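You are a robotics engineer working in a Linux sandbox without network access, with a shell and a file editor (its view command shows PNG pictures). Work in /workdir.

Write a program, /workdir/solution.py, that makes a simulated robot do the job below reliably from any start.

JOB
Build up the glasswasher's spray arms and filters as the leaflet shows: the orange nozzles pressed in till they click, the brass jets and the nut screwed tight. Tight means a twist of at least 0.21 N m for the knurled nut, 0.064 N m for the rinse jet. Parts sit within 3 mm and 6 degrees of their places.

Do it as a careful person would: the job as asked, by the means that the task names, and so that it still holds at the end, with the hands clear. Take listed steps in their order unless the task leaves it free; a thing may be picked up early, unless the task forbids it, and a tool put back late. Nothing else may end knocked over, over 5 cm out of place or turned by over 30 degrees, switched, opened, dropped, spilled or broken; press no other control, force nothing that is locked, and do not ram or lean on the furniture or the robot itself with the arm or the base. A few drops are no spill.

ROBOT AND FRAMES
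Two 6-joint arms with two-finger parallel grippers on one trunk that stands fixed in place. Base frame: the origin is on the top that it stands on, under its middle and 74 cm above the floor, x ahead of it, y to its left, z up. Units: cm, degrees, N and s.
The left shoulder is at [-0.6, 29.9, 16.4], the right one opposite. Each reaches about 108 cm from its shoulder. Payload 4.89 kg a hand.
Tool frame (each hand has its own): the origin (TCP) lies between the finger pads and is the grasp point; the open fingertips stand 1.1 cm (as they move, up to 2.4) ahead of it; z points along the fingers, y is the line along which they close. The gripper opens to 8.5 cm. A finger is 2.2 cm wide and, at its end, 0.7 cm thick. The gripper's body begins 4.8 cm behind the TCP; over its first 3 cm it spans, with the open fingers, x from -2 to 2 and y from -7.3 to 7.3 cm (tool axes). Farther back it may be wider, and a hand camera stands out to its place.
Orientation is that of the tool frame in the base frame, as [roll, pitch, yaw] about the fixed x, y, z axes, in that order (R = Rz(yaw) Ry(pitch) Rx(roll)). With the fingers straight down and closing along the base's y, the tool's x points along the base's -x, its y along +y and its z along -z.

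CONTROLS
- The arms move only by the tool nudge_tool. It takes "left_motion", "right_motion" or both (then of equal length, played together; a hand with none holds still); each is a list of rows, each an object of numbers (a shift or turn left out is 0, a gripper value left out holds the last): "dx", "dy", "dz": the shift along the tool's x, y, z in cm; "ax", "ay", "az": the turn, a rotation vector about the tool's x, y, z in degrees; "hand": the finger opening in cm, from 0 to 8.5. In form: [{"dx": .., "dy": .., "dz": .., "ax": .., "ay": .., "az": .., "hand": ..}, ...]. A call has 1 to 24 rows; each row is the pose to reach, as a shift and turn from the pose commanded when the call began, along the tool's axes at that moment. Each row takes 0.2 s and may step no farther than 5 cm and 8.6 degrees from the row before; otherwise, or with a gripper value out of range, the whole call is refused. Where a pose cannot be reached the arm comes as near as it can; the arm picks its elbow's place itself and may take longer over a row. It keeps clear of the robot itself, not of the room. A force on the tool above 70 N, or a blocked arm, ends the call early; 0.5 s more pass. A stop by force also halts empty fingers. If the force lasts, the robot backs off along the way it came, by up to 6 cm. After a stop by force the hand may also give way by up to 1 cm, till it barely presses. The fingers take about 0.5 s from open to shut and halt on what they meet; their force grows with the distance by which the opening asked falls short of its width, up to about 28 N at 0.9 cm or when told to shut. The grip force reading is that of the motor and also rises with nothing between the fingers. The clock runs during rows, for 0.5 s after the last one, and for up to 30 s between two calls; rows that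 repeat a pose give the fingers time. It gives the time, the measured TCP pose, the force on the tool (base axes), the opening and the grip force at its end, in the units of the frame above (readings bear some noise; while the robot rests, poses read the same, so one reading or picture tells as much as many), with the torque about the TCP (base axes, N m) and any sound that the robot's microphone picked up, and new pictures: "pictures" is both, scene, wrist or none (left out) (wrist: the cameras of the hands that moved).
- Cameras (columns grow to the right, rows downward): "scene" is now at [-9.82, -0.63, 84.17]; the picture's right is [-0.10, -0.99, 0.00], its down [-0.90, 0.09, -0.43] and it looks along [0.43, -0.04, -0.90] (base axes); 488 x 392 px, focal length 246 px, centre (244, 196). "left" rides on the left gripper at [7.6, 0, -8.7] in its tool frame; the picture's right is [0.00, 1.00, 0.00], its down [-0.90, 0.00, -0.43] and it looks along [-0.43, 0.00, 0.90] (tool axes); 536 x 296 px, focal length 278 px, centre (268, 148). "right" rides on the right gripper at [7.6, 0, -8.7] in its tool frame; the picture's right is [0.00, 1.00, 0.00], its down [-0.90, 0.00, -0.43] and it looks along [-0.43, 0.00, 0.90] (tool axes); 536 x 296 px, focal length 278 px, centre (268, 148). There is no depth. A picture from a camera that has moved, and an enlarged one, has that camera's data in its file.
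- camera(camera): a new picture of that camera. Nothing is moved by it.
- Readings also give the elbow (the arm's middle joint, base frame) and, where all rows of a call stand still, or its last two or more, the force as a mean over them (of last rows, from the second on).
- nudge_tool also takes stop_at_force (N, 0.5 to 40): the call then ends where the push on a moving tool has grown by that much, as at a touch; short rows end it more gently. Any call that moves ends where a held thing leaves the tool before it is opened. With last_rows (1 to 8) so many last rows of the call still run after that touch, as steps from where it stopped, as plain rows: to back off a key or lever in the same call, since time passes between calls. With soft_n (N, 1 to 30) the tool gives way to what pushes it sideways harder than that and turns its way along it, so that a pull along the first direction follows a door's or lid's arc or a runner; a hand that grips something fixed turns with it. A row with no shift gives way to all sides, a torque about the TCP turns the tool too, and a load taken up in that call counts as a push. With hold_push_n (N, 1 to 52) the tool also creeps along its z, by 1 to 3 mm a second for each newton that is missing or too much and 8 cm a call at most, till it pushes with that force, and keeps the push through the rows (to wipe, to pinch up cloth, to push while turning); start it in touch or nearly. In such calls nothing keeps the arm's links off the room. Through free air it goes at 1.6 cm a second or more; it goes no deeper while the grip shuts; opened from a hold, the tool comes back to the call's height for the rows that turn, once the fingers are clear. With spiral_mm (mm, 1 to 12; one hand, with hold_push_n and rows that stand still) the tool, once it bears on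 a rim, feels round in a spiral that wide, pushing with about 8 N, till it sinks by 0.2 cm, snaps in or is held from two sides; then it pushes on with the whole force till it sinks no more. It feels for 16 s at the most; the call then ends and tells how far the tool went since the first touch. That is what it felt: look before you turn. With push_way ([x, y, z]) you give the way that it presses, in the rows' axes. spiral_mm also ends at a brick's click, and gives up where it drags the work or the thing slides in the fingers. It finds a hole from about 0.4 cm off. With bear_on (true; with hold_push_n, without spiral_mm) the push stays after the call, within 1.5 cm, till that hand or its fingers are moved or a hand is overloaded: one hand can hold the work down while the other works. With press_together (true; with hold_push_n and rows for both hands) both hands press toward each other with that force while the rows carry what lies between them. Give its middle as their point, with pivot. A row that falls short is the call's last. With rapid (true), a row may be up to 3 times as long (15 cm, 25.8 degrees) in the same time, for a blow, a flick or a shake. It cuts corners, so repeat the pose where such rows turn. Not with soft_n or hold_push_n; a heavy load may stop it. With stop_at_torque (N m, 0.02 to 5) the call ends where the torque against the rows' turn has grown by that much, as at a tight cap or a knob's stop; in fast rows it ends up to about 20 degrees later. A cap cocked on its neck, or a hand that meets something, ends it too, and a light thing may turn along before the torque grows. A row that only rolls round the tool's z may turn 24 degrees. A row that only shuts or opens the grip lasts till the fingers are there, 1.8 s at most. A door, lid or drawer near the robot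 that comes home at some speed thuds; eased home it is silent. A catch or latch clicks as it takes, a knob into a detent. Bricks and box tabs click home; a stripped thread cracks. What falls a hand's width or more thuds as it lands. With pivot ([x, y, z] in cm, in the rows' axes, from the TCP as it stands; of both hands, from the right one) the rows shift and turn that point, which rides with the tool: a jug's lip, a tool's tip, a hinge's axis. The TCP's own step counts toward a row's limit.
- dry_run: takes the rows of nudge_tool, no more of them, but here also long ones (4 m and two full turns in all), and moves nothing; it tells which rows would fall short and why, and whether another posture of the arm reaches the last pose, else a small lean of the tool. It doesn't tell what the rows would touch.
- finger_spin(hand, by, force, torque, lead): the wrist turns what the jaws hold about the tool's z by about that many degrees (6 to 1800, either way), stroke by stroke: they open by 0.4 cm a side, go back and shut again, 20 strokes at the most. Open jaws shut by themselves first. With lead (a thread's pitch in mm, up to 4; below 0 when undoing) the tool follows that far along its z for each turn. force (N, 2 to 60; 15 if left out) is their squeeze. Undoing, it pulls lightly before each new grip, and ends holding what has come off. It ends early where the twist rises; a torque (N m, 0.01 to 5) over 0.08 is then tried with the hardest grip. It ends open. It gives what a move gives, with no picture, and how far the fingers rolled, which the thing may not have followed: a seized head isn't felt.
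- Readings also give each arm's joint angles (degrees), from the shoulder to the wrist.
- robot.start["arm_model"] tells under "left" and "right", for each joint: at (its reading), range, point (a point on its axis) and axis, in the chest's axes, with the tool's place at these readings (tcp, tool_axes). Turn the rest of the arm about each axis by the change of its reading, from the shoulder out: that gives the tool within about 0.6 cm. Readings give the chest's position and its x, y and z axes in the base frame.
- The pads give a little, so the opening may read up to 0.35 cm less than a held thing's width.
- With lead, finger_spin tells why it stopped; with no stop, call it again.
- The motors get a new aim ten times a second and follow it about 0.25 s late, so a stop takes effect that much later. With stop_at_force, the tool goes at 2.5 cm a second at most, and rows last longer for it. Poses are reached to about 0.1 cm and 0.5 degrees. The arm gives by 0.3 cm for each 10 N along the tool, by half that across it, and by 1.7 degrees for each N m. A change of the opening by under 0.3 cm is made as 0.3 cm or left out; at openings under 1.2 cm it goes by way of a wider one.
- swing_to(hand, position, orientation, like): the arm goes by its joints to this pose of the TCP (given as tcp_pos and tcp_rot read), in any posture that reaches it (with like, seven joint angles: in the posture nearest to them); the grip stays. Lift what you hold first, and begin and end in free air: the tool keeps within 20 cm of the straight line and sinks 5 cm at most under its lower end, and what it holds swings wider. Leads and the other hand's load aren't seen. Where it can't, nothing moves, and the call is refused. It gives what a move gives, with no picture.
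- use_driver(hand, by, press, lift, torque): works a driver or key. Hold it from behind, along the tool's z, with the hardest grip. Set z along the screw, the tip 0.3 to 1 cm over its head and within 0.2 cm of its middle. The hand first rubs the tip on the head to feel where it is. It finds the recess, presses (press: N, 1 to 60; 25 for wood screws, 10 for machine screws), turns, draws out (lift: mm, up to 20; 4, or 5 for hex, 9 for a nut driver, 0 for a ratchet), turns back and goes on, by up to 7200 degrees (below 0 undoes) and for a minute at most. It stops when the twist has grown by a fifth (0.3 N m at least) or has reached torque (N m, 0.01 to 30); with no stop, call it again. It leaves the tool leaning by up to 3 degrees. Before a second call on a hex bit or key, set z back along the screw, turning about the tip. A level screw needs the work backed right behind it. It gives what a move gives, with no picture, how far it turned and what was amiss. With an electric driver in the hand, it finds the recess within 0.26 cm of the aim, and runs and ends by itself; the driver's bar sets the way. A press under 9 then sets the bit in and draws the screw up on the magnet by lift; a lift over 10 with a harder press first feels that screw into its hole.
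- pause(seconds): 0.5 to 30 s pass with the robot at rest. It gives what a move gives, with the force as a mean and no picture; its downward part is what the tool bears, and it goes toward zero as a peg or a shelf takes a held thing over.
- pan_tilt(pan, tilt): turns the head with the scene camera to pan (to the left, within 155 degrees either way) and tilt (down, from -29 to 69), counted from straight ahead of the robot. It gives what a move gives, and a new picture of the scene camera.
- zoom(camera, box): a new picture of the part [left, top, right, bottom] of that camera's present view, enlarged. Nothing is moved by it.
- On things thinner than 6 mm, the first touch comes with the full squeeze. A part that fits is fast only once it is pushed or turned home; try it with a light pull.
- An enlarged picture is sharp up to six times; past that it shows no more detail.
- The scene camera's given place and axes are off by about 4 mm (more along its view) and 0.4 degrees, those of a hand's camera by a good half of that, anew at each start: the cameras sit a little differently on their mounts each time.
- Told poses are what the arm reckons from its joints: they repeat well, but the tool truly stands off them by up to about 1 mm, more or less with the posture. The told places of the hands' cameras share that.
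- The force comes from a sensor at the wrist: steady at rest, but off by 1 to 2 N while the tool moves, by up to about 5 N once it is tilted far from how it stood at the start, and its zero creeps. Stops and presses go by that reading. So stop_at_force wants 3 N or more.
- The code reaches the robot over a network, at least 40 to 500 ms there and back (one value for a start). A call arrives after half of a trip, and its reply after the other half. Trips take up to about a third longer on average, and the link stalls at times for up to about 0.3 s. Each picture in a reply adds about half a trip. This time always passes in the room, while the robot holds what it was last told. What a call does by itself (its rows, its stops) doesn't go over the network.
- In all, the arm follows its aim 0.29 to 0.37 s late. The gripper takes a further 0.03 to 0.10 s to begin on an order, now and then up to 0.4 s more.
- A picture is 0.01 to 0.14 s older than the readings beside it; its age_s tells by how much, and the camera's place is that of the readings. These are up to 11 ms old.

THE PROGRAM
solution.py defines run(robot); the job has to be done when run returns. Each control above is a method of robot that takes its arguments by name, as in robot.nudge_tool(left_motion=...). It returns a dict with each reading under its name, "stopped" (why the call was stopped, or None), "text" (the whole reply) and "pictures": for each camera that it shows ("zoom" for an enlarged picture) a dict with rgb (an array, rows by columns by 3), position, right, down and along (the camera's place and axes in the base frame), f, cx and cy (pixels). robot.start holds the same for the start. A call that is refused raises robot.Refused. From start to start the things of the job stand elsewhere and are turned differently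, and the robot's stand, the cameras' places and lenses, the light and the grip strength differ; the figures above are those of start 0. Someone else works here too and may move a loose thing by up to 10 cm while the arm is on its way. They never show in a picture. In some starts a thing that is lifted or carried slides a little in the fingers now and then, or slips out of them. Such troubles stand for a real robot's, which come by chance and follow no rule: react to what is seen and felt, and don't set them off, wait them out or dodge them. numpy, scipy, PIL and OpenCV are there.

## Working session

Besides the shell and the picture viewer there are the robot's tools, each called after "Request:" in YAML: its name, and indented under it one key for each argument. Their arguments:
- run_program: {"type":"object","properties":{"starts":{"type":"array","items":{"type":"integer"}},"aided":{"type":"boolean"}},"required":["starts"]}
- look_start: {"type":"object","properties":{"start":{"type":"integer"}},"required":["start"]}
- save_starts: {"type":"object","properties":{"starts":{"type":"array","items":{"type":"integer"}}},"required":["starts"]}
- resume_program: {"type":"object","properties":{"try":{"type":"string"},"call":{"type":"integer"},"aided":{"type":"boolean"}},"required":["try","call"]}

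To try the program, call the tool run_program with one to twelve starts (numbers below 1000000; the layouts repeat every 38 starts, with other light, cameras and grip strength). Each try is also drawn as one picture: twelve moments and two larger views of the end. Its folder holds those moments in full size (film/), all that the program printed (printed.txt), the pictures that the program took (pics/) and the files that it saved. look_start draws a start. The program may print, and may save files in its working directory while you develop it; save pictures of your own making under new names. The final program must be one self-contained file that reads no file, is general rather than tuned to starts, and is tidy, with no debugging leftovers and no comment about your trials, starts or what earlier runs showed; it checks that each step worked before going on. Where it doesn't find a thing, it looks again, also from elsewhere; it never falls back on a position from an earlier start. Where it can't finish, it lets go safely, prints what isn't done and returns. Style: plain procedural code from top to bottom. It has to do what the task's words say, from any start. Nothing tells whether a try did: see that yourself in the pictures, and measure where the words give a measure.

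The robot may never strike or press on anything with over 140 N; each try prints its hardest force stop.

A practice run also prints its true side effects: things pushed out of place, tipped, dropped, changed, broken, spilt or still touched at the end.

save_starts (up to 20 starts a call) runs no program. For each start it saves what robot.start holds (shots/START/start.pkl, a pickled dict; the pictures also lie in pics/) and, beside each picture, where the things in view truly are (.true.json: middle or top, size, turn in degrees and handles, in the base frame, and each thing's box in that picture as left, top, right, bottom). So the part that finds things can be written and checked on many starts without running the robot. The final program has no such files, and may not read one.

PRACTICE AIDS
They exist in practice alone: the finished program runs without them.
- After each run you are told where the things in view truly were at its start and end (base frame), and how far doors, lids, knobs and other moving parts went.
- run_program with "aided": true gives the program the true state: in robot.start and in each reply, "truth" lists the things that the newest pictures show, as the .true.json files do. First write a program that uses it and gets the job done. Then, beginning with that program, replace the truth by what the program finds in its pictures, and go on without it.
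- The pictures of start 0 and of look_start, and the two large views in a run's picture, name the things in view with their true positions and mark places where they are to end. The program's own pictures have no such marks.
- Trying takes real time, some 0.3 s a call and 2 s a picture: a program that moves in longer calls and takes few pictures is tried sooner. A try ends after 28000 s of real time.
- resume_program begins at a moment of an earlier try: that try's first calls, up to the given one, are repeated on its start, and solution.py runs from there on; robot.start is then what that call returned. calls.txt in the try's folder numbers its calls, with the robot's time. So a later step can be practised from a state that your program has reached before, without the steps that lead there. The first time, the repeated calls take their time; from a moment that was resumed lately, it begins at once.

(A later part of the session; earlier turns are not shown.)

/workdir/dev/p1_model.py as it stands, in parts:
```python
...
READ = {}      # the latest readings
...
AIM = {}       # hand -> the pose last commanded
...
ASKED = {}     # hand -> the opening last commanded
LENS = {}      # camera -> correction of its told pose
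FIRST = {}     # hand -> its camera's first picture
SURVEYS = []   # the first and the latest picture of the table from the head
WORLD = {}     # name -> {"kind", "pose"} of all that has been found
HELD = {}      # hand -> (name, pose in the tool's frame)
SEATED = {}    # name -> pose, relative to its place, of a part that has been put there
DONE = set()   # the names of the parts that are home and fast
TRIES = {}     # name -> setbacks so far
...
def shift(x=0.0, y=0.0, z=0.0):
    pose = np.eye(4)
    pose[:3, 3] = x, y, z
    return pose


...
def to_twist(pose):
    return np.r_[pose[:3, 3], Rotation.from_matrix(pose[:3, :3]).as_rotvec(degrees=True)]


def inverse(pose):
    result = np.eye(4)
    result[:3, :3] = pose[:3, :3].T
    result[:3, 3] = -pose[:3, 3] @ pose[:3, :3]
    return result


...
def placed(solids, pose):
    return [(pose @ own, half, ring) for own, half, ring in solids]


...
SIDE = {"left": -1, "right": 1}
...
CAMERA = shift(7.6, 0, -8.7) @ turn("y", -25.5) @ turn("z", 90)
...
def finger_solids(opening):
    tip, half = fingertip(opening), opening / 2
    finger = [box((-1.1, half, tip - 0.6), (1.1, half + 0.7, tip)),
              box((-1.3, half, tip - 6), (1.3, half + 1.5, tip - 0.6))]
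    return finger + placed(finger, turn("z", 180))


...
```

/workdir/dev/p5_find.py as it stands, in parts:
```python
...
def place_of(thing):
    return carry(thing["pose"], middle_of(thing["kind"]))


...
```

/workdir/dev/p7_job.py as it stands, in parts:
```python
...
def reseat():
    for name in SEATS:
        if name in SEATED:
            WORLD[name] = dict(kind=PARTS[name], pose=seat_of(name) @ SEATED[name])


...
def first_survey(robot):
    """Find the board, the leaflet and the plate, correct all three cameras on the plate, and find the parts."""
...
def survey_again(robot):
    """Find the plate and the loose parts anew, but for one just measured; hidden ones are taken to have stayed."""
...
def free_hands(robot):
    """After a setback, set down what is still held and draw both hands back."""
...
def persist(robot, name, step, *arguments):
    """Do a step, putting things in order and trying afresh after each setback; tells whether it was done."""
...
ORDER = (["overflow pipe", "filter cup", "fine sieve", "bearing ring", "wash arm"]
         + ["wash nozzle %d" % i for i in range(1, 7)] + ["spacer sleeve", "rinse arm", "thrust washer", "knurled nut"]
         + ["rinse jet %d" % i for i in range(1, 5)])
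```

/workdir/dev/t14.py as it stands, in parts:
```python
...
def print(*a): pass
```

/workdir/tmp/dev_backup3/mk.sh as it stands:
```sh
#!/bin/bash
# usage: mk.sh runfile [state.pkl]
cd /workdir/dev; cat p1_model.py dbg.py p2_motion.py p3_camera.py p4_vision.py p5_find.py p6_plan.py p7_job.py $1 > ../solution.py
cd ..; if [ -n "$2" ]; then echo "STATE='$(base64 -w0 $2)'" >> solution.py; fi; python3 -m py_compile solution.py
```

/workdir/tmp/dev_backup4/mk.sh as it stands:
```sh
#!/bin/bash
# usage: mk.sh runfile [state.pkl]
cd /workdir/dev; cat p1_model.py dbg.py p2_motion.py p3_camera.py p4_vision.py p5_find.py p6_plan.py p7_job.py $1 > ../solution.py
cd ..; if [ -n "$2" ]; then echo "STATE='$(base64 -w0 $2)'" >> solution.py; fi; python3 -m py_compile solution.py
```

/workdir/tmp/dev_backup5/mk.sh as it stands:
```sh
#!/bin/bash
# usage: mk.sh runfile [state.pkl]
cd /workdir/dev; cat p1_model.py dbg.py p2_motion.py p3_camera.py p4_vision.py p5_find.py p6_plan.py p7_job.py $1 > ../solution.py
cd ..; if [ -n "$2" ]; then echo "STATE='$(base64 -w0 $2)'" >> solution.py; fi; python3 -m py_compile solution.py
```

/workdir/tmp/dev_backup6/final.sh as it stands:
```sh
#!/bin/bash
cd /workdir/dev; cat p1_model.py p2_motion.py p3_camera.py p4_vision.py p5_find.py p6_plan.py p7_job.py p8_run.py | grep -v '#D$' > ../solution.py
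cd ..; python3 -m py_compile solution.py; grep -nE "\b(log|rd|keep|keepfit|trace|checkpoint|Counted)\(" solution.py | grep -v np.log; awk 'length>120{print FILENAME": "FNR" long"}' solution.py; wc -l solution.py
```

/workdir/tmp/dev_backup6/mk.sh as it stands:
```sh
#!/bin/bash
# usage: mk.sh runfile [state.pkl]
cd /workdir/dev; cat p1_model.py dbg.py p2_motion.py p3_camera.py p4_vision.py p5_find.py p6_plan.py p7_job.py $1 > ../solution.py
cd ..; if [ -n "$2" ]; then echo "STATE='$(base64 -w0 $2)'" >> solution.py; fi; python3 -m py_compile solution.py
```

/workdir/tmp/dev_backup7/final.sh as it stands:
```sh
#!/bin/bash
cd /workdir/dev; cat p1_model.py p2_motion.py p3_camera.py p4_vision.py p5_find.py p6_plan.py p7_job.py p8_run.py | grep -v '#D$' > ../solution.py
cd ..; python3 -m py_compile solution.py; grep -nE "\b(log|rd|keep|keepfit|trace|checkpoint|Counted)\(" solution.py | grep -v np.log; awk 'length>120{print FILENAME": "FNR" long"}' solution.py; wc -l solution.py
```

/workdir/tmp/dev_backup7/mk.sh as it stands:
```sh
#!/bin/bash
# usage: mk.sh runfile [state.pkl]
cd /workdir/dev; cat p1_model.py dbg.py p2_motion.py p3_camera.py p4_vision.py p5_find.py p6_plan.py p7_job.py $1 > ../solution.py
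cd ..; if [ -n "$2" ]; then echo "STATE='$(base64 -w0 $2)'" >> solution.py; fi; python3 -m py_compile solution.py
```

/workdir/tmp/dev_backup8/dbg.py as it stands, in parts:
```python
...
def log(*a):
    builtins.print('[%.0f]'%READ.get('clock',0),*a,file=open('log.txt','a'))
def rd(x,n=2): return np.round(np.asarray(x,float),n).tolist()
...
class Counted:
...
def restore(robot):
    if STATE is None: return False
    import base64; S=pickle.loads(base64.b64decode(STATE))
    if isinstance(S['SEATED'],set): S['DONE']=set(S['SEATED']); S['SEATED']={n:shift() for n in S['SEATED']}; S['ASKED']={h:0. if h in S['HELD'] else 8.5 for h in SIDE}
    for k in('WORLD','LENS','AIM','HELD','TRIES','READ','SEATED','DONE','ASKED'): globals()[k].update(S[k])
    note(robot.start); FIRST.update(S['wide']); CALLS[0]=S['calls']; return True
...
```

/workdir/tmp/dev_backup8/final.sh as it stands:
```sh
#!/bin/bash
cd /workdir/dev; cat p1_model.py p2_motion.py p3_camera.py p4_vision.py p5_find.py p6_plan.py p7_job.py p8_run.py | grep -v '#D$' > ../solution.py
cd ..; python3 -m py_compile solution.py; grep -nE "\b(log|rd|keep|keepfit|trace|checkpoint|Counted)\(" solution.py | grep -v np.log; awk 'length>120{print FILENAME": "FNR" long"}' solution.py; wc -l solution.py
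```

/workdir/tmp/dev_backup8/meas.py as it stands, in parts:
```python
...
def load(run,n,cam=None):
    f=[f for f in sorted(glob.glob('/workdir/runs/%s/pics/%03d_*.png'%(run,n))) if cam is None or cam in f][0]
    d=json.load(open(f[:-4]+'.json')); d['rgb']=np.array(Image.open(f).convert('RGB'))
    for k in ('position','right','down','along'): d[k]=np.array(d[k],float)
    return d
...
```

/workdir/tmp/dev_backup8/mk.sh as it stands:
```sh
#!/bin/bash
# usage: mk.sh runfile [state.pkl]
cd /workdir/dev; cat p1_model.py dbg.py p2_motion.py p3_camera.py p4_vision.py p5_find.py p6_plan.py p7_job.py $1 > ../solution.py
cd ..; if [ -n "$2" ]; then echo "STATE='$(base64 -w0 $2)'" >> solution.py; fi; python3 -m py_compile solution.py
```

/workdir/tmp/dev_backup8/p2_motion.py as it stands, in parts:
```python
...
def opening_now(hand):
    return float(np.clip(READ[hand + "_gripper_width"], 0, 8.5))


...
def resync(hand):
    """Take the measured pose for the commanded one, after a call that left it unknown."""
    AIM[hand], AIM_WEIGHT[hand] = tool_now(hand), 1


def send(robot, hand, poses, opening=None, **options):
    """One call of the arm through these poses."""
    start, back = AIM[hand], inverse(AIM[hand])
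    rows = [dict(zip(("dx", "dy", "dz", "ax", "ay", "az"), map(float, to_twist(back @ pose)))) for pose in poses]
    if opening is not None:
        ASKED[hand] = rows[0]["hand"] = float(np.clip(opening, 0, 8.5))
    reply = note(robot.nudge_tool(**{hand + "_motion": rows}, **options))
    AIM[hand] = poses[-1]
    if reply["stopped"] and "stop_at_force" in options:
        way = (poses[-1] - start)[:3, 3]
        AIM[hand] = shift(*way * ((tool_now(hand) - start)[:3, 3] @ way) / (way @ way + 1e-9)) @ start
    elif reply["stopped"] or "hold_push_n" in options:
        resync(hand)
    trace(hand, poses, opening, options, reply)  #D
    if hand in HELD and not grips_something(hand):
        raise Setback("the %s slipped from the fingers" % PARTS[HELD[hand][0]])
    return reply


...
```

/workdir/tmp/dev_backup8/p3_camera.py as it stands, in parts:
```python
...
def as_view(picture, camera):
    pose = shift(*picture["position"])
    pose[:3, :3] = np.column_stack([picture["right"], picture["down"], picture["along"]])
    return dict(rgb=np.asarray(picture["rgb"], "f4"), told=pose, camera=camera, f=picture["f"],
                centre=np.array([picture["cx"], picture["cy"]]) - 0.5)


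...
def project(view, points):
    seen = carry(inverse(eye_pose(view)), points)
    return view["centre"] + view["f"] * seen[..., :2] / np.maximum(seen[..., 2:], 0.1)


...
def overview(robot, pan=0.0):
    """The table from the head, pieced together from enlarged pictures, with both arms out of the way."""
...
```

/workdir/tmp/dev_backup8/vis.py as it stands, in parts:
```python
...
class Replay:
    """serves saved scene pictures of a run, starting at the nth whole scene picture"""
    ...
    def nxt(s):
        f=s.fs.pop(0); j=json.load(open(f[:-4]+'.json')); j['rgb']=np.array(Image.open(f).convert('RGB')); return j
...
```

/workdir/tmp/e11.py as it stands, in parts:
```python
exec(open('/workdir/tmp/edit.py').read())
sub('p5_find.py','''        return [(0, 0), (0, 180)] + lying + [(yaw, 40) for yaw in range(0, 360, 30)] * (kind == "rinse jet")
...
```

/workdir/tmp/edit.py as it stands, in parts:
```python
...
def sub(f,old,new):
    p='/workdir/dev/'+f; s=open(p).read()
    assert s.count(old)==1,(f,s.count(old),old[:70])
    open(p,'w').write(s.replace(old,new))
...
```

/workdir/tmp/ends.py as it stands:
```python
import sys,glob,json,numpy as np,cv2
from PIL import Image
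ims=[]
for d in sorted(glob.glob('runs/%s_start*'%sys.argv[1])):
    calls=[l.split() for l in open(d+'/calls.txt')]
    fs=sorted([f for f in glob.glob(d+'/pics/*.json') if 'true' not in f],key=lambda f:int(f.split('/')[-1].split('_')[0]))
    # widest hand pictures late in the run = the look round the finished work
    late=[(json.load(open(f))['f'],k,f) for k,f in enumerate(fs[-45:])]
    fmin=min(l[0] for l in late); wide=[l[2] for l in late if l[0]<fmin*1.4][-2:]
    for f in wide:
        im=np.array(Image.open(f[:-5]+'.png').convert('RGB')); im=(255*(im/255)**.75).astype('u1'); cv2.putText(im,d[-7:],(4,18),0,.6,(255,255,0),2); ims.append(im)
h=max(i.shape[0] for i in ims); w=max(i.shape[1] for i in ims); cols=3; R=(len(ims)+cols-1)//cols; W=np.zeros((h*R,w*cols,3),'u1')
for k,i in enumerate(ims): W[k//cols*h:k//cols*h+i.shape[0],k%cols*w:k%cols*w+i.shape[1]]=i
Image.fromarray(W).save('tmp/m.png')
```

```bash
cd /workdir; cat dev/p3_camera.py; cat tmp/w.py | head -40; cat dev/t11.py; cat dev/t13.py; cat runs/048_start26/printed.txt | head -40
```

```text
# ---------------------------------------------------------------- taking pictures

def as_view(picture, camera):
    pose = shift(*picture["position"])
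    pose[:3, :3] = np.column_stack([picture["right"], picture["down"], picture["along"]])
    return dict(rgb=np.asarray(picture["rgb"], "f4"), told=pose, camera=camera, f=picture["f"],
                centre=np.array([picture["cx"], picture["cy"]]) - 0.5)


def eye_pose(view):
    return view["told"] @ LENS.get(view["camera"], np.eye(4))


def project(view, points):
    seen = carry(inverse(eye_pose(view)), points)
    return view["centre"] + view["f"] * seen[..., :2] / np.maximum(seen[..., 2:], 0.1)


def at_height(view, pixels, height):
    """Where the rays through these pixels meet a level plane."""
    eye = eye_pose(view)
    flat = (np.asarray(pixels, float) - view["centre"]) / view["f"]
    rays = flat @ eye[:3, :2].T + eye[:3, 2]
    return eye[:3, 3] + rays * (height - eye[2, 3]) / np.minimum(rays[..., 2:], -1e-3)


def enlarge(robot, camera, box_):
    picture = robot.zoom(camera=camera, box=[float(v) for v in box_])["pictures"]["zoom"]
    return as_view(picture, camera)


def close_up(robot, hand, point, radius):
    """A hand camera's picture of all within a radius of a point."""
    whole = FIRST[hand]
    seen = carry(inverse(tool_now(hand) @ CAMERA @ LENS.get(hand, np.eye(4))), point)
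    size = np.array(whole["rgb"].shape[1::-1])
    half = size / 2 * np.clip(2 * whole["f"] * radius / seen[2] / size[1], 1 / 6, 1)
    middle = np.clip(size / 2 + whole["f"] * seen[:2] / seen[2], half, size - half)
    view = enlarge(robot, hand, np.r_[middle - half, middle + half])
    view["blockers"] = placed(finger_solids(opening_now(hand)), tool_now(hand))
    return view


def overview(robot, pan=0.0):
    """The table from the head, pieced together from enlarged pictures, with both arms out of the way."""
    for hand in SIDE:
        park(robot, hand)
    whole = as_view(note(robot.pan_tilt(pan=pan, tilt=66))["pictures"]["scene"], "scene")
    size = np.array(whole["rgb"].shape[1::-1])
    corners = project(whole, [(x, y, 0) for x in TABLE[0] for y in TABLE[1]])
    low, high = np.maximum(corners.min(0), 0).astype(int), np.minimum(corners.max(0), size).astype(int)
    tile = size // 6
    centre = (whole["centre"] + 0.5 - low) * 6 - 0.5
    columns, rows = np.meshgrid(*(np.arange(n, dtype="f4") for n in (high - low) * 6))
    total, weights = np.zeros(rows.shape + (3,), "f4"), np.full(rows.shape, 1e-6, "f4")
    counts = np.ceil((high - low) / (tile - 3)).astype(int)
    for left in np.linspace(low[0], high[0] - tile[0], counts[0]).astype(int):
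        for top in np.linspace(low[1], high[1] - tile[1], counts[1]).astype(int):
            piece = enlarge(robot, "scene", (left, top, left + tile[0], top + tile[1]))
            small = whole["rgb"][top:top + tile[1], left:left + tile[0]]
            ratios = (small + 1) / (cv2.resize(piece["rgb"], tuple(tile), interpolation=cv2.INTER_AREA) + 1)
            scale = piece["f"] / whole["f"] / 6
            u, v = ((grid - c) * scale + own for grid, c, own in zip((columns, rows), centre, piece["centre"]))
            weight = np.clip(np.minimum(np.minimum(u, size[0] - 1 - u), np.minimum(v, size[1] - 1 - v)), 0, 20)
            shown = cv2.remap(piece["rgb"], u.astype("f4"), v.astype("f4"), cv2.INTER_LINEAR)
            total += shown * np.median(ratios, (0, 1)) * weight[..., None]
            weights += weight
    return dict(whole, rgb=total / weights[..., None], f=whole["f"] * 6, centre=centre, whole=whole,
                blockers=[solid for hand in SIDE for solid in upper_arm(hand, PARKED)])


def looking_at(point, yaw, tilt, distance):
    """The tool's pose that has a point in the middle of its camera's picture."""
    return shift(*point) @ downward(yaw, tilt) @ shift(*-carry(CAMERA, (0, 0, distance)))


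def unrest(name):
    """A chance cost that grows with each setback, so that the next try goes another way."""
    return RANDOM.uniform(0, min(2.0, TRIES.get(name, 0) / 2))


def viewpoints(hand, point, name=None, distance=19.0):
    """Two free poses from which the hand's camera sees a point from well apart, as (cost, poses)."""
    balls, pack = carried_balls(hand, opening_now(hand)), obstacles(hand)
    sight = obstacles(hand, without=[name])
    options = []
    for tilt, extra in ((0, 0), (0, 6), (-20, 3), (20, 3), (35, 6)):
        for yaw in range(0, 360, 20):
            tool = looking_at(point, yaw, tilt, distance + extra)
            if clearance(hand, tool, balls, pack) < 1.0:
                continue
            eye, q = (tool @ CAMERA)[:3, 3], joints_for(hand, tool)
            ray = np.linspace(point + (0, 0, 0.8), eye, 20)[2:]
            hidden = min(distances(ray, sight).min(), distances(ray, packed(upper_arm(hand, q))).min()) < 0.8
            cost = abs(tilt) / 20 + extra / 6 + abs(q[5]) / 120 + 4 * hidden + 2 * unrest(name)
            options.append((cost, tool, eye - point))
    pairs = [(a[0] + b[0] + max(0, 36 - angle(a[2], b[2])) / 4, [a[1], b[1]])
             for i, a in enumerate(options) for b in options[:i] if angle(a[2], b[2]) > 15]
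    return min(pairs, key=lambda pair: pair[0], default=(99, []))


def look_round(robot, point, radius, distance, name=None, favoured=None):
    """Move the better placed hand to two sides of a point, and give a close picture at each."""
    options = {hand: viewpoints(hand, point, name, distance) for hand in SIDE if hand not in HELD}
    hand = min(options, key=lambda either: options[either][0] + 3 * (either != favoured))
    for tool in options[hand][1]:
        travel(robot, hand, tool)
        yield close_up(robot, hand, point, radius)
__name__='x'
exec(open('/workdir/tmp/h.py').read())
for run,t,name,at in (('043_start49',1648,'wash nozzle 4',0),('043_start49',1180,'wash nozzle 3',0),('042_start43',413,'wash nozzle 1',0),('043_start45',1180,'',0)):
    try: state_at(run,t)
    except Exception as e: print(run,e); continue
    L=[l for l in open('runs/%s/log.txt'%run) if l.startswith('[%d] located'%t)]
    if not L: continue
    p=np.array(eval(re.search(r'(\[[^\[]*,.*\])',L[0]).group(1)))
    other=min([n for n in WORLD if PARTS.get(n)=='wash nozzle'],key=lambda n:length(place_of(WORLD[n])-p))
    print(run,L[0].strip(),other,rd(place_of(WORLD[other])),rd(lean_of(WORLD[other]['pose'])))
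    name=other; TRIES.clear(); BUMPED.clear()
    for k in range(3):
        m=plan_move(name,True)
        if not m: print('  FAIL'); break
        print('  %s slant %.0f w %.2f spare %.1f cost %.1f'%(m['hand'],180-lean_of(m['pose']@m['grip']),m['width'],m['spare'],m['cost']),' middle in tips',rd(carry(inverse(m['grip']),middle_of(PARTS[name]))-(0,0,fingertip(m['width']))),'axis',rd(inverse(m['grip'])[:3,2]))
        BUMPED.extend([m['pose']@m['grip']]*2)


def run(robot):
    global STATE
    STATE = STATES[min(STATES, key=lambda t: abs(t - robot.start["clock"]))]
    robot = Counted(robot); restore(robot)
    for h in SIDE: resync(h); ASKED[h] = opening_now(h)
    name = next(n for n in ORDER if n not in DONE)
    WORLD.pop(name, None); TRIES[name] = 1
    free_hands(robot); SURVEYS[:] = [overview(robot)]; survey_again(robot)
    log("RESULT", persist(robot, name, fit_part, name), TRIES)
def print(*a): pass


def probe(robot, hand, c, r, a, slant, gaps=(4, 2.5, 1.5, 1.0, 0.6, 0.3)):
    best = None
    for yaw, tilt in ((a, slant), (a + 180, -slant)):
        poses = [shift(*carry(shift(*c) @ turn("z", a), (r + g + 1.1 * np.cos(np.radians(slant)), 0, 0.4 + 1.1 * np.sin(np.radians(slant))))) @ downward(yaw, tilt) @ shift(z=-fingertip(2.5)) for g in gaps]
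        for p2 in (poses, [shift(*carry(shift(*c) @ turn("z", a), (r + g + 1.1 * np.cos(np.radians(slant)), 0, 0.4 + 1.1 * np.sin(np.radians(slant))))) @ downward(yaw + 180, tilt) @ shift(z=-fingertip(2.5)) for g in gaps]):
            cl = min(clearance(hand, p, hand_balls(2.5), obstacles(hand, margin=0)) for p in (p2[0], p2[-1], p2[0] @ shift(z=-5)))
            if best is None or cl > best[0]: best = cl, p2
    log("PROBE", hand, c, a, slant, rd(best[0]))
    if best[0] < 0: return
    try:
        set_fingers(robot, hand, 2.5); travel(robot, hand, best[1][0] @ shift(z=-5))
        for g, p in zip(gaps, best[1]):
            st = feel_toward(robot, hand, p, 4, 0.25)
            log("   ", g, st, rd(tool_now(hand)[:3, 3] - p[:3, 3]), rd(angle(tool_now(hand)[:3, 2], p[:3, 2]), 1), READ[hand + "_wrist_force"], extra(READ)[:3])
            if st or length(tool_now(hand)[:3, 3] - p[:3, 3]) > 0.5: break
        resync(hand); slide(robot, hand, best[1][0] @ shift(z=-5), 1.0)
    except Setback as e:
        log(e); resync(hand)


def run(robot):
    begin(robot); raise_hands(robot); first_survey(robot)
    views = []
    point = np.array((6, -42, 4.0)); hand = "left"; opts = []
    for tilt in (-60, -45, -30, -10, 20, 45):
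        for yaw in range(0, 360, 15):
            tool = looking_at(point, yaw, tilt, 30)
            if clearance(hand, tool, hand_balls(8.5), obstacles(hand)) > 1.5: opts.append((tool, (tool @ CAMERA)[:3, 3] - point))
    chosen = []
    for tool, ray in sorted(opts, key=lambda o: o[1][2]):
        if all(angle(ray, r) > 30 for _, r in chosen): chosen.append((tool, ray))
    for tool, ray in chosen[:4]:
        try: travel(robot, hand, tool)
        except Setback as e: log(e); continue
        views.append(close_up(robot, hand, point, 12))
    keep("stand", dict(views=views, lens=LENS))
    for a, slant in ((60, 42), (-60, 42), (90, 20), (-90, 20), (-100, 42), (100, 42)):
        probe(robot, "right" if a > 0 else "left", (0, 0), 5.0, a, slant)
    for a, slant in ((30, 30), (45, 42), (60, 30), (70, 42)):
        probe(robot, "left", (6, -42), 7.55, a, slant)
    finish(robot)
bearing ring: the fingers missed the bearing ring
wash nozzle 5: the wash nozzle slipped from the fingers
knurled nut: the fingers did not get round the knurled nut
knurled nut: tight at 0.36 N m
rinse jet 1: tight at 0.10 N m
rinse jet 2: tight at 0.12 N m
rinse jet 3: the rinse jet slipped from the fingers
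rinse jet 3: there is no room to grip the rinse jet
rinse jet 3: there is no room to grip the rinse jet
rinse jet 3: there is no room to grip the rinse jet
rinse jet 3: there is no room to grip the rinse jet
rinse jet 3: there is no room to grip the rinse jet
rinse jet 3: there is no room to grip the rinse jet
rinse jet 3: there is no room to grip the rinse jet
rinse jet 3: there is no room to grip the rinse jet
rinse jet 3: there is no room to grip the rinse jet
rinse jet 3: there is no room to grip the rinse jet
rinse jet 3: there is no room to grip the rinse jet
Clicks heard: 6
Not done: rinse jet 3, rinse jet 4, the last check
```

```bash
cd /workdir; sed -n 1,62p runs/048_start26/calls.txt | awk '{printf "%s:%s ", $1,$4}'; echo; sed -n 880,937p runs/048_start26/calls.txt | awk '{printf "%s:%s:%s ", $1,$2,$4}'; echo
cat > tmp/x2.py <<'E'
__name__='x'
exec(open('tmp/h.py').read())
run='048_start26'
R=Replay(run,0)
park=lambda *a:None; travel=lambda *a:None
for h in SIDE:
    j=json.load(open('runs/%s/pics/000_%s.json'%(run,h))) if os.path.exists('runs/%s/pics/000_%s.json'%(run,h)) else None
    print(h, j and list(j))
print([f.split('/')[-1] for f in R.fs[:50]])
E
python tmp/x2.py; ls runs/048_start26 runs/048_start26/pics | head -30
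```

```text
1:nudge_tool 2:nudge_tool 3:nudge_tool 4:nudge_tool 5:pan_tilt 6:zoom 7:zoom 8:zoom 9:zoom 10:zoom 11:zoom 12:zoom 13:zoom 14:zoom 15:zoom 16:zoom 17:zoom 18:nudge_tool 19:nudge_tool 20:zoom 21:nudge_tool 22:zoom 23:nudge_tool 24:zoom 25:nudge_tool 26:zoom 27:nudge_tool 28:zoom 29:nudge_tool 30:zoom 31:nudge_tool 32:nudge_tool 33:zoom 34:nudge_tool 35:nudge_tool 36:nudge_tool 37:nudge_tool 38:zoom 39:nudge_tool 40:nudge_tool 41:nudge_tool 42:zoom 43:nudge_tool 44:zoom 45:nudge_tool 46:zoom 47:nudge_tool 48:zoom 49:nudge_tool 50:zoom 51:nudge_tool 52:zoom 53:nudge_tool 54:nudge_tool 55:zoom 56:nudge_tool 57:zoom 58:nudge_tool 59:nudge_tool 60:zoom 61:nudge_tool 62:nudge_tool 
880:2547.1:zoom 881:2547.7:zoom 882:2548.9:zoom 883:2551.5:nudge_tool 884:2553.1:nudge_tool 885:2554.9:nudge_tool 886:2557.5:nudge_tool 887:2559.1:nudge_tool 888:2560.7:nudge_tool 889:2563.9:nudge_tool 890:2564.2:zoom 891:2566.5:nudge_tool 892:2567.9:nudge_tool 893:2568.2:zoom 894:2570.1:nudge_tool 895:2572.8:nudge_tool 896:2636.0:finger_spin 897:2637.4:nudge_tool 898:2658.1:finger_spin 899:2659.7:nudge_tool 900:2661.3:nudge_tool 901:2662.9:nudge_tool 902:2665.1:nudge_tool 903:2683.4:nudge_tool 904:2683.7:zoom 905:2688.1:nudge_tool 906:2688.4:zoom 907:2698.8:nudge_tool 908:2701.8:nudge_tool 909:2702.1:zoom 910:2704.0:nudge_tool 911:2707.2:nudge_tool 912:2708.7:nudge_tool 913:2711.3:nudge_tool 914:2717.1:nudge_tool 915:2720.0:nudge_tool 916:2724.8:nudge_tool 917:2726.1:pan_tilt 918:2726.5:zoom 919:2727.0:zoom 920:2727.6:zoom 921:2728.1:zoom 922:2728.6:zoom 923:2729.1:zoom 924:2729.6:zoom 925:2730.1:zoom 926:2730.6:zoom 927:2731.2:zoom 928:2731.7:zoom 929:2732.2:zoom 930:2751.0:nudge_tool 931:2751.3:zoom 932:2755.3:nudge_tool 933:2755.6:zoom 934:2770.0:nudge_tool 935:2775.5:nudge_tool 936:2777.3:nudge_tool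 937:2778.6:pan_tilt 
left ['position', 'right', 'down', 'along', 'f', 'cx', 'cy', 'age_s']
right ['position', 'right', 'down', 'along', 'f', 'cx', 'cy', 'age_s']
['006_scene.png', '007_zoom.png', '008_zoom.png', '009_zoom.png', '010_zoom.png', '011_zoom.png', '012_zoom.png', '013_zoom.png', '014_zoom.png', '015_zoom.png', '016_zoom.png', '018_zoom.png', '019_zoom.png', '023_zoom.png', '025_zoom.png', '028_zoom.png', '030_zoom.png', '033_zoom.png', '035_zoom.png', '040_zoom.png', '047_zoom.png', '053_zoom.png', '056_zoom.png', '058_zoom.png', '061_zoom.png', '063_zoom.png', '066_zoom.png', '070_zoom.png', '073_zoom.png', '076_zoom.png', '084_zoom.png', '085_zoom.png', '086_zoom.png', '096_zoom.png', '099_zoom.png', '102_zoom.png', '105_zoom.png', '114_zoom.png', '115_zoom.png', '116_zoom.png', '126_zoom.png', '130_zoom.png', '132_zoom.png', '136_zoom.png', '144_zoom.png', '145_zoom.png', '146_zoom.png', '156_zoom.png', '158_zoom.png', '161_zoom.png']
runs/048_start26:
calls.txt
film
film.png
pics
printed.txt
solution.py

runs/048_start26/pics:
000_left.json
000_left.png
000_right.json
000_right.png
000_scene.json
000_scene.png
006_scene.json
006_scene.png
007_zoom.json
007_zoom.png
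008_zoom.json
008_zoom.png
009_zoom.json
009_zoom.png
010_zoom.json
010_zoom.png
011_zoom.json
011_zoom.png
012_zoom.json
012_zoom.png
013_zoom.json
```

```bash
cd /workdir; cat > tmp/x2.py <<'E'
__name__='x'
exec(open('tmp/h.py').read())
run='048_start26'
R=Replay(run,0)
park=lambda *a:None; travel=lambda *a:None
for h in SIDE:
    j=json.load(open('runs/%s/pics/000_%s.json'%(run,h))); j['rgb']=np.array(Image.open('runs/%s/pics/000_%s.png'%(run,h)).convert('RGB')); FIRST[h]=as_view(j,h)
def close_up(robot,hand,point,radius):
    v=as_view(robot.nxt(),hand); v['blockers']=placed(finger_solids(8.5),v['told']@inverse(CAMERA)); print(hand,rd(v['told'][:3,3],0),rd(project(v,point),0)); return v
first_survey(R)
print({k:rd(to_twist(v)) for k,v in LENS.items()}, rd(to_twist(WORLD['plate']['pose'])))
for n in ORDER[:-2]: SEATED[n]=shift(); DONE.add(n)
reseat()
for n in ORDER[-2:]: print(n,rd(place_of(WORLD[n])))
wide={h:dict(v,rgb=np.zeros(v['rgb'].shape[:2]+(0,),'f4'),cache={}) for h,v in FIRST.items()}
pickle.dump(dict(WORLD=WORLD,LENS=LENS,AIM={},HELD={},TRIES={},SEATED=SEATED,DONE=DONE,ASKED={},wide=wide,calls=916,READ={}),open('tmp/state26.pkl','wb'))
E
python tmp/x2.py; cat dev/mkm.sh
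```

```text
left [43.0, 7.0, 32.0] [266.0, 148.0]
left [33.0, 16.0, 29.0] [266.0, 147.0]
left [33.0, 1.0, 34.0] [268.0, 146.0]
left [16.0, 1.0, 28.0] [268.0, 147.0]
left [23.0, -5.0, 32.0] [268.0, 147.0]
left [33.0, -6.0, 33.0] [269.0, 148.0]
left [43.0, -4.0, 32.0] [267.0, 148.0]
right [43.0, 7.0, 32.0] [267.0, 147.0]
right [33.0, 16.0, 29.0] [267.0, 147.0]
right [33.0, 1.0, 34.0] [268.0, 147.0]
right [16.0, 1.0, 28.0] [268.0, 148.0]
right [23.0, -4.0, 32.0] [268.0, 148.0]
right [33.0, -6.0, 33.0] [267.0, 148.0]
right [43.0, -5.0, 32.0] [267.0, 148.0]
{'left': [0.09, -0.08, 0.0, -0.01, 0.05, -0.08], 'right': [-0.04, 0.07, -0.4, -0.06, 0.03, -0.12], 'scene': [0.07, -0.07, 0.06, 0.19, 0.06, 0.01]} [33.37, 0.95, 1.2, -0.01, 0.01, 0.06]
rinse jet 3 [12.03, -6.36, 0.95]
rinse jet 4 [21.56, -9.8, 2.15]
#!/bin/bash
# usage: mkm.sh runfile clock:state.pkl ...
/workdir/dev/mk.sh $1; shift; cd /workdir; echo "STATES={}" >> solution.py
for a in "$@"; do echo "STATES[${a%%:*}]='$(base64 -w0 ${a#*:})'" >> solution.py; done
```

```bash
cd /workdir; cat > dev/t15.py <<'E'


def run(robot):
    robot = Counted(robot); restore(robot)
    for h in SIDE: resync(h); ASKED[h] = opening_now(h)
    WORLD.pop("rinse jet 3"); TRIES["rinse jet 3"] = 1
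    free_hands(robot); SURVEYS[:] = [overview(robot)]; survey_again(robot)
    for name in ORDER[-2:]:
        ok = persist(robot, name, fit_part, name)
        log("RESULT", name, ok, TRIES)
        if not ok: persist(robot, "plate", free_hands)
    if len(DONE) == len(ORDER): log("REVIEW", persist(robot, "review", review), len(DONE))
    persist(robot, "plate", finish)
def print(*a): pass
E
dev/mk.sh t15.py tmp/state26.pkl
```

```text
(no output)
```

Request:
resume_program:
  try: "048_start26"
  call: 916
  aided: true

```text
start 26: the program ran to its end; ended at 3295 s after 209 calls; force stops 0; side effects: none; picture: runs/053_start26/film.png
truly, at the start (base frame, cm): sump plate middle [33.3, 1.0, 8.9], turned -90.0 degrees; filter cup middle [39.5, -30.0, 3.1], turned -90.0 degrees; fine sieve middle [36.0, -24.0, 3.3], turned -78.0 degrees; overflow pipe middle [39.5, -16.8, 5.7], turned -90.0 degrees; bearing ring middle [41.7, -36.8, 1.1], turned -1.0 degrees; wash arm middle [32.3, 23.0, 2.4], turned -1.0 degrees; spacer sleeve middle [31.7, -37.2, 1.1], turned 23.0 degrees; rinse arm middle [33.0, 29.9, 2.2], turned 176.0 degrees; thrust washer middle [50.5, -21.1, 0.5], turned -128.0 degrees; spray arm leaflet middle [56.4, 3.8, 13.3], turned -90.0 degrees; blue parts board middle [30.5, 1.0, 1.4], turned -90.0 degrees
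truly, at the end (base frame, cm): sump plate middle [33.2, 1.1, 8.9], turned -90.0 degrees; filter cup middle [28.1, 10.6, 4.9], turned -30.0 degrees; fine sieve middle [28.1, 10.6, 5.5], turned -18.0 degrees; overflow pipe middle [26.6, -10.4, 7.5], turned -76.0 degrees; bearing ring middle [33.3, 1.0, 7.1], turned 18.0 degrees; wash arm middle [33.2, 1.1, 8.8], turned -90.0 degrees; spacer sleeve middle [33.2, 1.1, 11.1], turned 68.0 degrees; rinse arm middle [33.3, 1.1, 13.2], turned -180.0 degrees; thrust washer middle [33.2, 1.0, 14.6], turned 9.0 degrees; knurled nut middle [33.2, 1.1, 16.1], turned -37.0 degrees; wash nozzle middle [33.2, 5.6, 9.5], turned -133.0 degrees; wash nozzle middle [33.3, -3.4, 9.5], turned -76.0 degrees; wash nozzle middle [33.2, 8.7, 9.6], turned 30.0 degrees; wash nozzle middle [33.2, 11.8, 9.4], turned -43.0 degrees; wash nozzle middle [33.3, -6.5, 9.5], turned -130.0 degrees; rinse jet middle [39.1, 1.1, 14.0], turned 23.0 degrees
truly, parts that move: pizza box left front ear turns from 90 (shut) to 0 (open) degrees: -0 at the start, -0 to -0 on the way, -0 at the end
```

```bash
cd /workdir; cut -c1-200 runs/053_start26/log.txt | grep -v "survey {" | head -90
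```

```text
[2734] survey plate [-0.05, 0.06, 0.0, -0.0, -0.0, -0.08] 0.94
[2753] located rinse jet 3 [17.99, -23.64, 2.15] 0.0 0.9
[2753] PLAN rinse jet 3 left final lean 0.0 slant 0.0 0.0 spare 1.2 cost 1.55 width 1.74
[2763] again [0.04, 0.01, 0.0, -0.0, 0.0, 0.0] 0.89
[2770]   shut 1.79
[2780] hold [0.01, 0.03, 0.07, -0.68, 0.04, -0.0] 0.85
[2780] refit plate [0.025, 0.092, -0.0] [-0.0, 0.0, 0.05] 0.71
[2780] refit rinse arm [-0.035, 0.541, -0.028] [-0.1, -0.1, -2.89] 0.93
[2780] refit rinse arm [0.006, 0.013, 0.0] [-0.0, -0.0, -0.0] 0.92
[2790]   line up [-0.006, -0.016]
[2792]   at [0.006, 0.004, 0.418] [1.8, -0.2, 1.0]
[2794]   thread taken True 0 0.01 [1.3, 0.0, 0.3]
[2798] in place? rinse jet 3 [-0.06, 0.03, 0.01, -0.05, 0.29, -0.0] 0.96
[2803] again [-0.05, 0.02, 0.0, -0.0, 0.0, -0.0] 0.9
[2808]     finger_spin {'hand': 'left', 'by': 1339.2, 'lead': 1.25, 'torque': 0.1} ['fingers rolled: 1070.0', 'strokes: 7']
[2872]   spun [-0.08, 0.05, -0.1] -152.7 [1.2, 0.1, 0.2]
[2873]     finger_spin {'hand': 'left', 'by': 360.0, 'lead': 1.25, 'torque': 0.1} ['fingers rolled: 8.0', 'strokes: 2', 'stopped: the twist at the wrist rose to the torque asked for']
[2893]   spun [-0.06, 0.02, -0.0] 16.3 [1.3, 0.2, 0.6]
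[2897]   twist 1.0 0.11 rest -0.03
[2901] == CHECKPOINT 981 rinse jet 3
[2901] RESULT rinse jet 3 True {'rinse jet 3': 1}
[2916] located rinse jet 4 [4.2, 3.59, 0.87] 90.0 0.82
[2916] PLAN rinse jet 4 right [30.45, 20.94, 2.07] lean 90.0 slant 42.0 42.0 spare 1.2 cost 18.92 width 1.69
[2930] again [0.0, -0.01, 0.01, -0.49, 0.04, -0.0] 0.92
[2937]   shut 1.44
[2939]    send right 8 None {'stop_at_force': 18} |  ["right hand out of reach, approached as far as the arm can: row 4 (row 4: the arm would meet the robot's body; short by 0.7 cm and 0.0 degrees)"]
[2949] resync right [-1.28, -0.05, 1.51, 0.07, -0.2, 0.26]
[2957] set down 0.01
[2973] located rinse jet 4 [29.96, 20.88, 2.07] 90.0 0.86
[2973] PLAN rinse jet 4 right [19.5, 25.5, 1.7] lean 0.0 slant 30.0 60.0 spare 1.2 cost 4.78 width 1.74
[2980] again [-0.0, -0.03, -0.01, 0.32, 0.02, -0.0] 0.91
[2987]   shut 1.76
[2998] hold [0.12, -0.07, -0.02, 0.1, 0.18, 0.0] 0.88
[3007] set down -0.05
[3024] located rinse jet 4 [19.54, 25.54, 2.15] 0.0 0.9
[3024] PLAN rinse jet 4 right final lean 0.0 slant 0.0 0.0 spare 1.2 cost 1.05 width 1.74
[3029] again [-0.0, 0.04, 0.0, -0.03, -0.08, 0.0] 0.94
[3036]   shut 1.79
[3044] hold [0.04, -0.02, -0.05, -0.42, 0.08, 0.0] 0.87
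[3044] refit plate [-0.094, -0.102, 0.0] [-0.0, 0.0, -0.02] 0.93
[3044] refit rinse arm [0.028, 0.034, 0.003] [0.0, -0.01, 0.16] 0.93
[3044] refit rinse arm [-0.06, -0.045, 0.002] [0.0, -0.01, -0.0] 0.71
[3054]   line up [-0.01, -0.006]
[3057]   at [0.039, 0.045, 0.296] [0.7, 1.0, -0.9]
[3058]   thread taken True 0 0.03 [0.0, 0.4, -0.5]
[3064] in place? rinse jet 4 [-0.01, -0.07, 0.01, -0.19, 0.06, -0.0] 0.94
[3068] again [-0.03, -0.08, 0.0, -0.0, -0.0, 0.0] 0.93
[3072]     finger_spin {'hand': 'right', 'by': 1339.2, 'lead': 1.25, 'torque': 0.1} ['fingers rolled: 1040.0', 'strokes: 7']
[3134]   spun [-0.05, 0.04, -0.01] 147.4 [0.2, 0.6, -0.8]
[3136]     finger_spin {'hand': 'right', 'by': 360.0, 'lead': 1.25, 'torque': 0.1} ['fingers rolled: 79.0', 'strokes: 3', 'stopped: the twist at the wrist rose to the torque asked for']
[3158]   spun [-0.05, 0.09, -0.02] 55.0 [0.5, 0.4, -0.8]
[3163]   twist 1.0 0.1 rest -0.03
[3167] == CHECKPOINT 1058 rinse jet 4
[3167] RESULT rinse jet 4 True {'rinse jet 3': 1}
[3179] refit plate [-0.073, -0.06, 0.0] [-0.0, -0.0, -0.02] 0.88
[3179] refit wash arm [-0.021, 0.059, -0.015] [0.01, -0.02, -0.0] 0.75
[3179] refit rinse arm [-0.076, -0.138, -0.062] [0.1, 0.23, -0.96] 0.75
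[3179] arms [-0.0, -3.7]
[3196]   shut 2.41
[3213] refit plate [0.027, 0.007, -0.0] [-0.0, -0.0, -0.06] 0.88
[3213] refit wash arm [-0.014, 0.048, -0.008] [-0.0, 0.02, 0.37] 0.74
[3213] refit rinse arm [0.027, -0.125, -0.059] [0.1, -0.72, 2.76] 0.66
[3213] arms [0.37, -0.94]
[3224] again [-0.01, 0.05, -0.0, -0.01, 0.01, 0.0] 0.86
[3240]   twist 6.0 0.27 rest -0.02
[3248] in place? overflow pipe [-0.07, -0.03, 0.01, -0.04, 0.04, 0.0] 0.95
[3248] in place? filter cup [0.02, -0.09, -0.02, 0.04, 0.12, -0.0] 0.45
[3248] in place? fine sieve [-0.01, -0.0, -0.0, -0.01, 0.07, -0.0] 0.22
[3248] in place? wash arm [-0.01, 0.03, -0.0, -0.03, 0.06, -0.0] 0.84
[3248] in place? rinse arm [0.13, -0.16, -0.06, 0.21, -0.92, 0.19] 0.73
[3248] in place? knurled nut [-0.0, -0.2, -0.05, 0.22, -0.25, 0.0] 0.84
[3248] in place? wash nozzle 1 [-0.01, 0.05, 0.01, -0.13, -0.11, -0.0] 0.95
[3248] in place? wash nozzle 2 [0.0, 0.0, 0.0, 0.0, 0.0, 0.0] 0.0
[3248] in place? wash nozzle 3 [0.03, 0.05, 0.01, -0.05, 0.07, -0.0] 0.98
[3248] in place? wash nozzle 4 [0.0, 0.0, 0.0, 0.0, 0.0, 0.0] 0.0
[3248] in place? wash nozzle 5 [0.01, 0.04, 0.0, -0.03, 0.04, 0.0] 0.98
[3248] in place? wash nozzle 6 [-0.12, 0.06, -0.03, 0.08, -0.08, 0.0] 0.69
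[3248] in place? rinse jet 1 [-0.01, -0.18, -0.05, 0.36, 0.04, -0.0] 0.58
[3248] in place? rinse jet 2 [-0.05, -0.05, -0.01, 0.26, 0.09, -0.0] 0.54
[3248] in place? rinse jet 3 [-0.03, -0.27, -0.06, 0.43, 0.03, 0.0] 0.67
[3248] in place? rinse jet 4 [-0.1, 0.02, 0.0, 0.26, -0.08, -0.0] 0.96
[3265] in place? filter cup [0.01, -0.04, -0.0, 0.27, -0.09, 0.0] 0.42
[3265] in place? fine sieve [-0.13, -0.12, -0.03, 0.41, -0.52, -0.0] 0.36
[3265] in place? wash nozzle 2 [0.0, 0.0, 0.0, 0.0, 0.0, 0.0] 0.0
[3265] in place? wash nozzle 4 [0.03, 0.01, 0.0, -0.0, 0.02, -0.0] 0.86
[3273] in place? filter cup [0.09, 0.11, 0.01, -0.49, 0.28, -0.0] 0.86
[3276] in place? fine sieve [0.12, 0.08, 0.01, -0.23, 0.14, -0.0] 0.82
[3285] in place? wash nozzle 2 [0.09, -0.0, 0.01, -0.11, -0.12, 0.0] 0.96
[3285] REVIEW True 19
```

View /workdir/runs/053_start26/film.png

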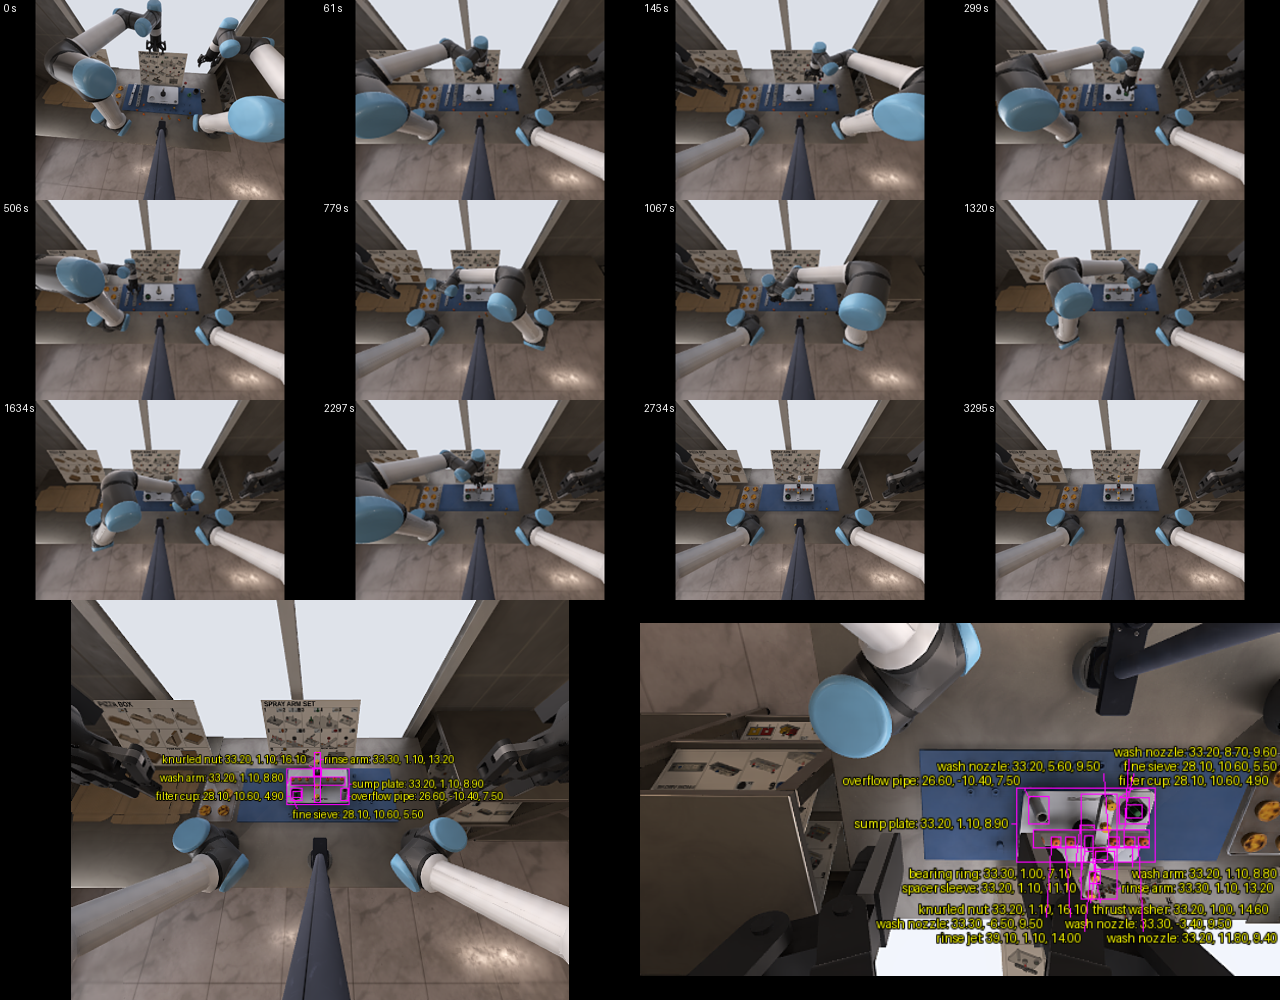

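```bash
cd /workdir; grep -rhoE "hand out of reach[^:]*|short by [0-9.]+ cm" runs/0[345]*/log.txt | sort | uniq -c | sort -rn | head -8
python - <<'E'
exec(open('tmp/edit.py').read())
sub('p2_motion.py','''    elif reply["stopped"] or "hold_push_n" in options:
''','''    elif reply["stopped"] or "hold_push_n" in options or "out of reach" in reply.get("text", ""):
''')
E
rm -rf tmp/dev_backup9; cp -r dev tmp/dev_backup9; dev/final.sh; cp solution.py tmp/final_v5.py; diff tmp/final_v4.py tmp/final_v5.py | grep -c '^[<>]'; grep -h "out of reach" runs/0[345]*/log.txt | cut -c1-260 | tail -8; python tmp/ends.py 048
```

```text
     25 hand out of reach, approached as far as the arm can
      8 short by 0.4 cm
      6 short by 0.5 cm
      3 short by 0.3 cm
      2 short by 0.7 cm
      2 short by 0.0 cm
      1 short by 3.0 cm
      1 short by 1.2 cm
2127 solution.py
72
[5980]    send right 22 None {} |  ["right hand out of reach, approached as far as the arm can: row 22 (row 22: the arm would meet the robot's body; short by 0.3 cm and 0.0 degrees)"]
[4699]    send left 22 None {} |  ["left hand out of reach, approached as far as the arm can: row 22 (row 22: the arm would meet the robot's body; short by 0.4 cm and 0.0 degrees)"]
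[5704]    send left 22 None {} |  ["left hand out of reach, approached as far as the arm can: row 22 (row 22: the arm would meet the robot's body; short by 0.4 cm and 0.0 degrees)"]
[345]    send right 8 None {'stop_at_force': 18} |  ["right hand out of reach, approached as far as the arm can: row 3 (row 3: the arm would meet the robot's body; short by 0.4 cm and 0.0 degrees)"]
[2964]    send right 8 None {'stop_at_force': 18} |  ["right hand out of reach, approached as far as the arm can: row 3 (row 3: the arm would meet the robot's body; short by 0.5 cm and 0.0 degrees)"]
[254]    send left 3 None {'stop_at_force': 4} |  ["left hand out of reach, approached as far as the arm can: row 2 (row 2: the arm would meet the robot's body; short by 0.5 cm and 0.0 degrees)"]
[254]     1.0 False [0.32, 0.56, 0.03] 0.2 [0.3, -1.2, 1.5] ["left hand out of reach, approached as far as the arm can: row 2 (row 2: the arm would meet the robot's body; short by 0.5 cm and 0.0 degrees)"]
[2939]    send right 8 None {'stop_at_force': 18} |  ["right hand out of reach, approached as far as the arm can: row 4 (row 4: the arm would meet the robot's body; short by 0.7 cm and 0.0 degrees)"]
```

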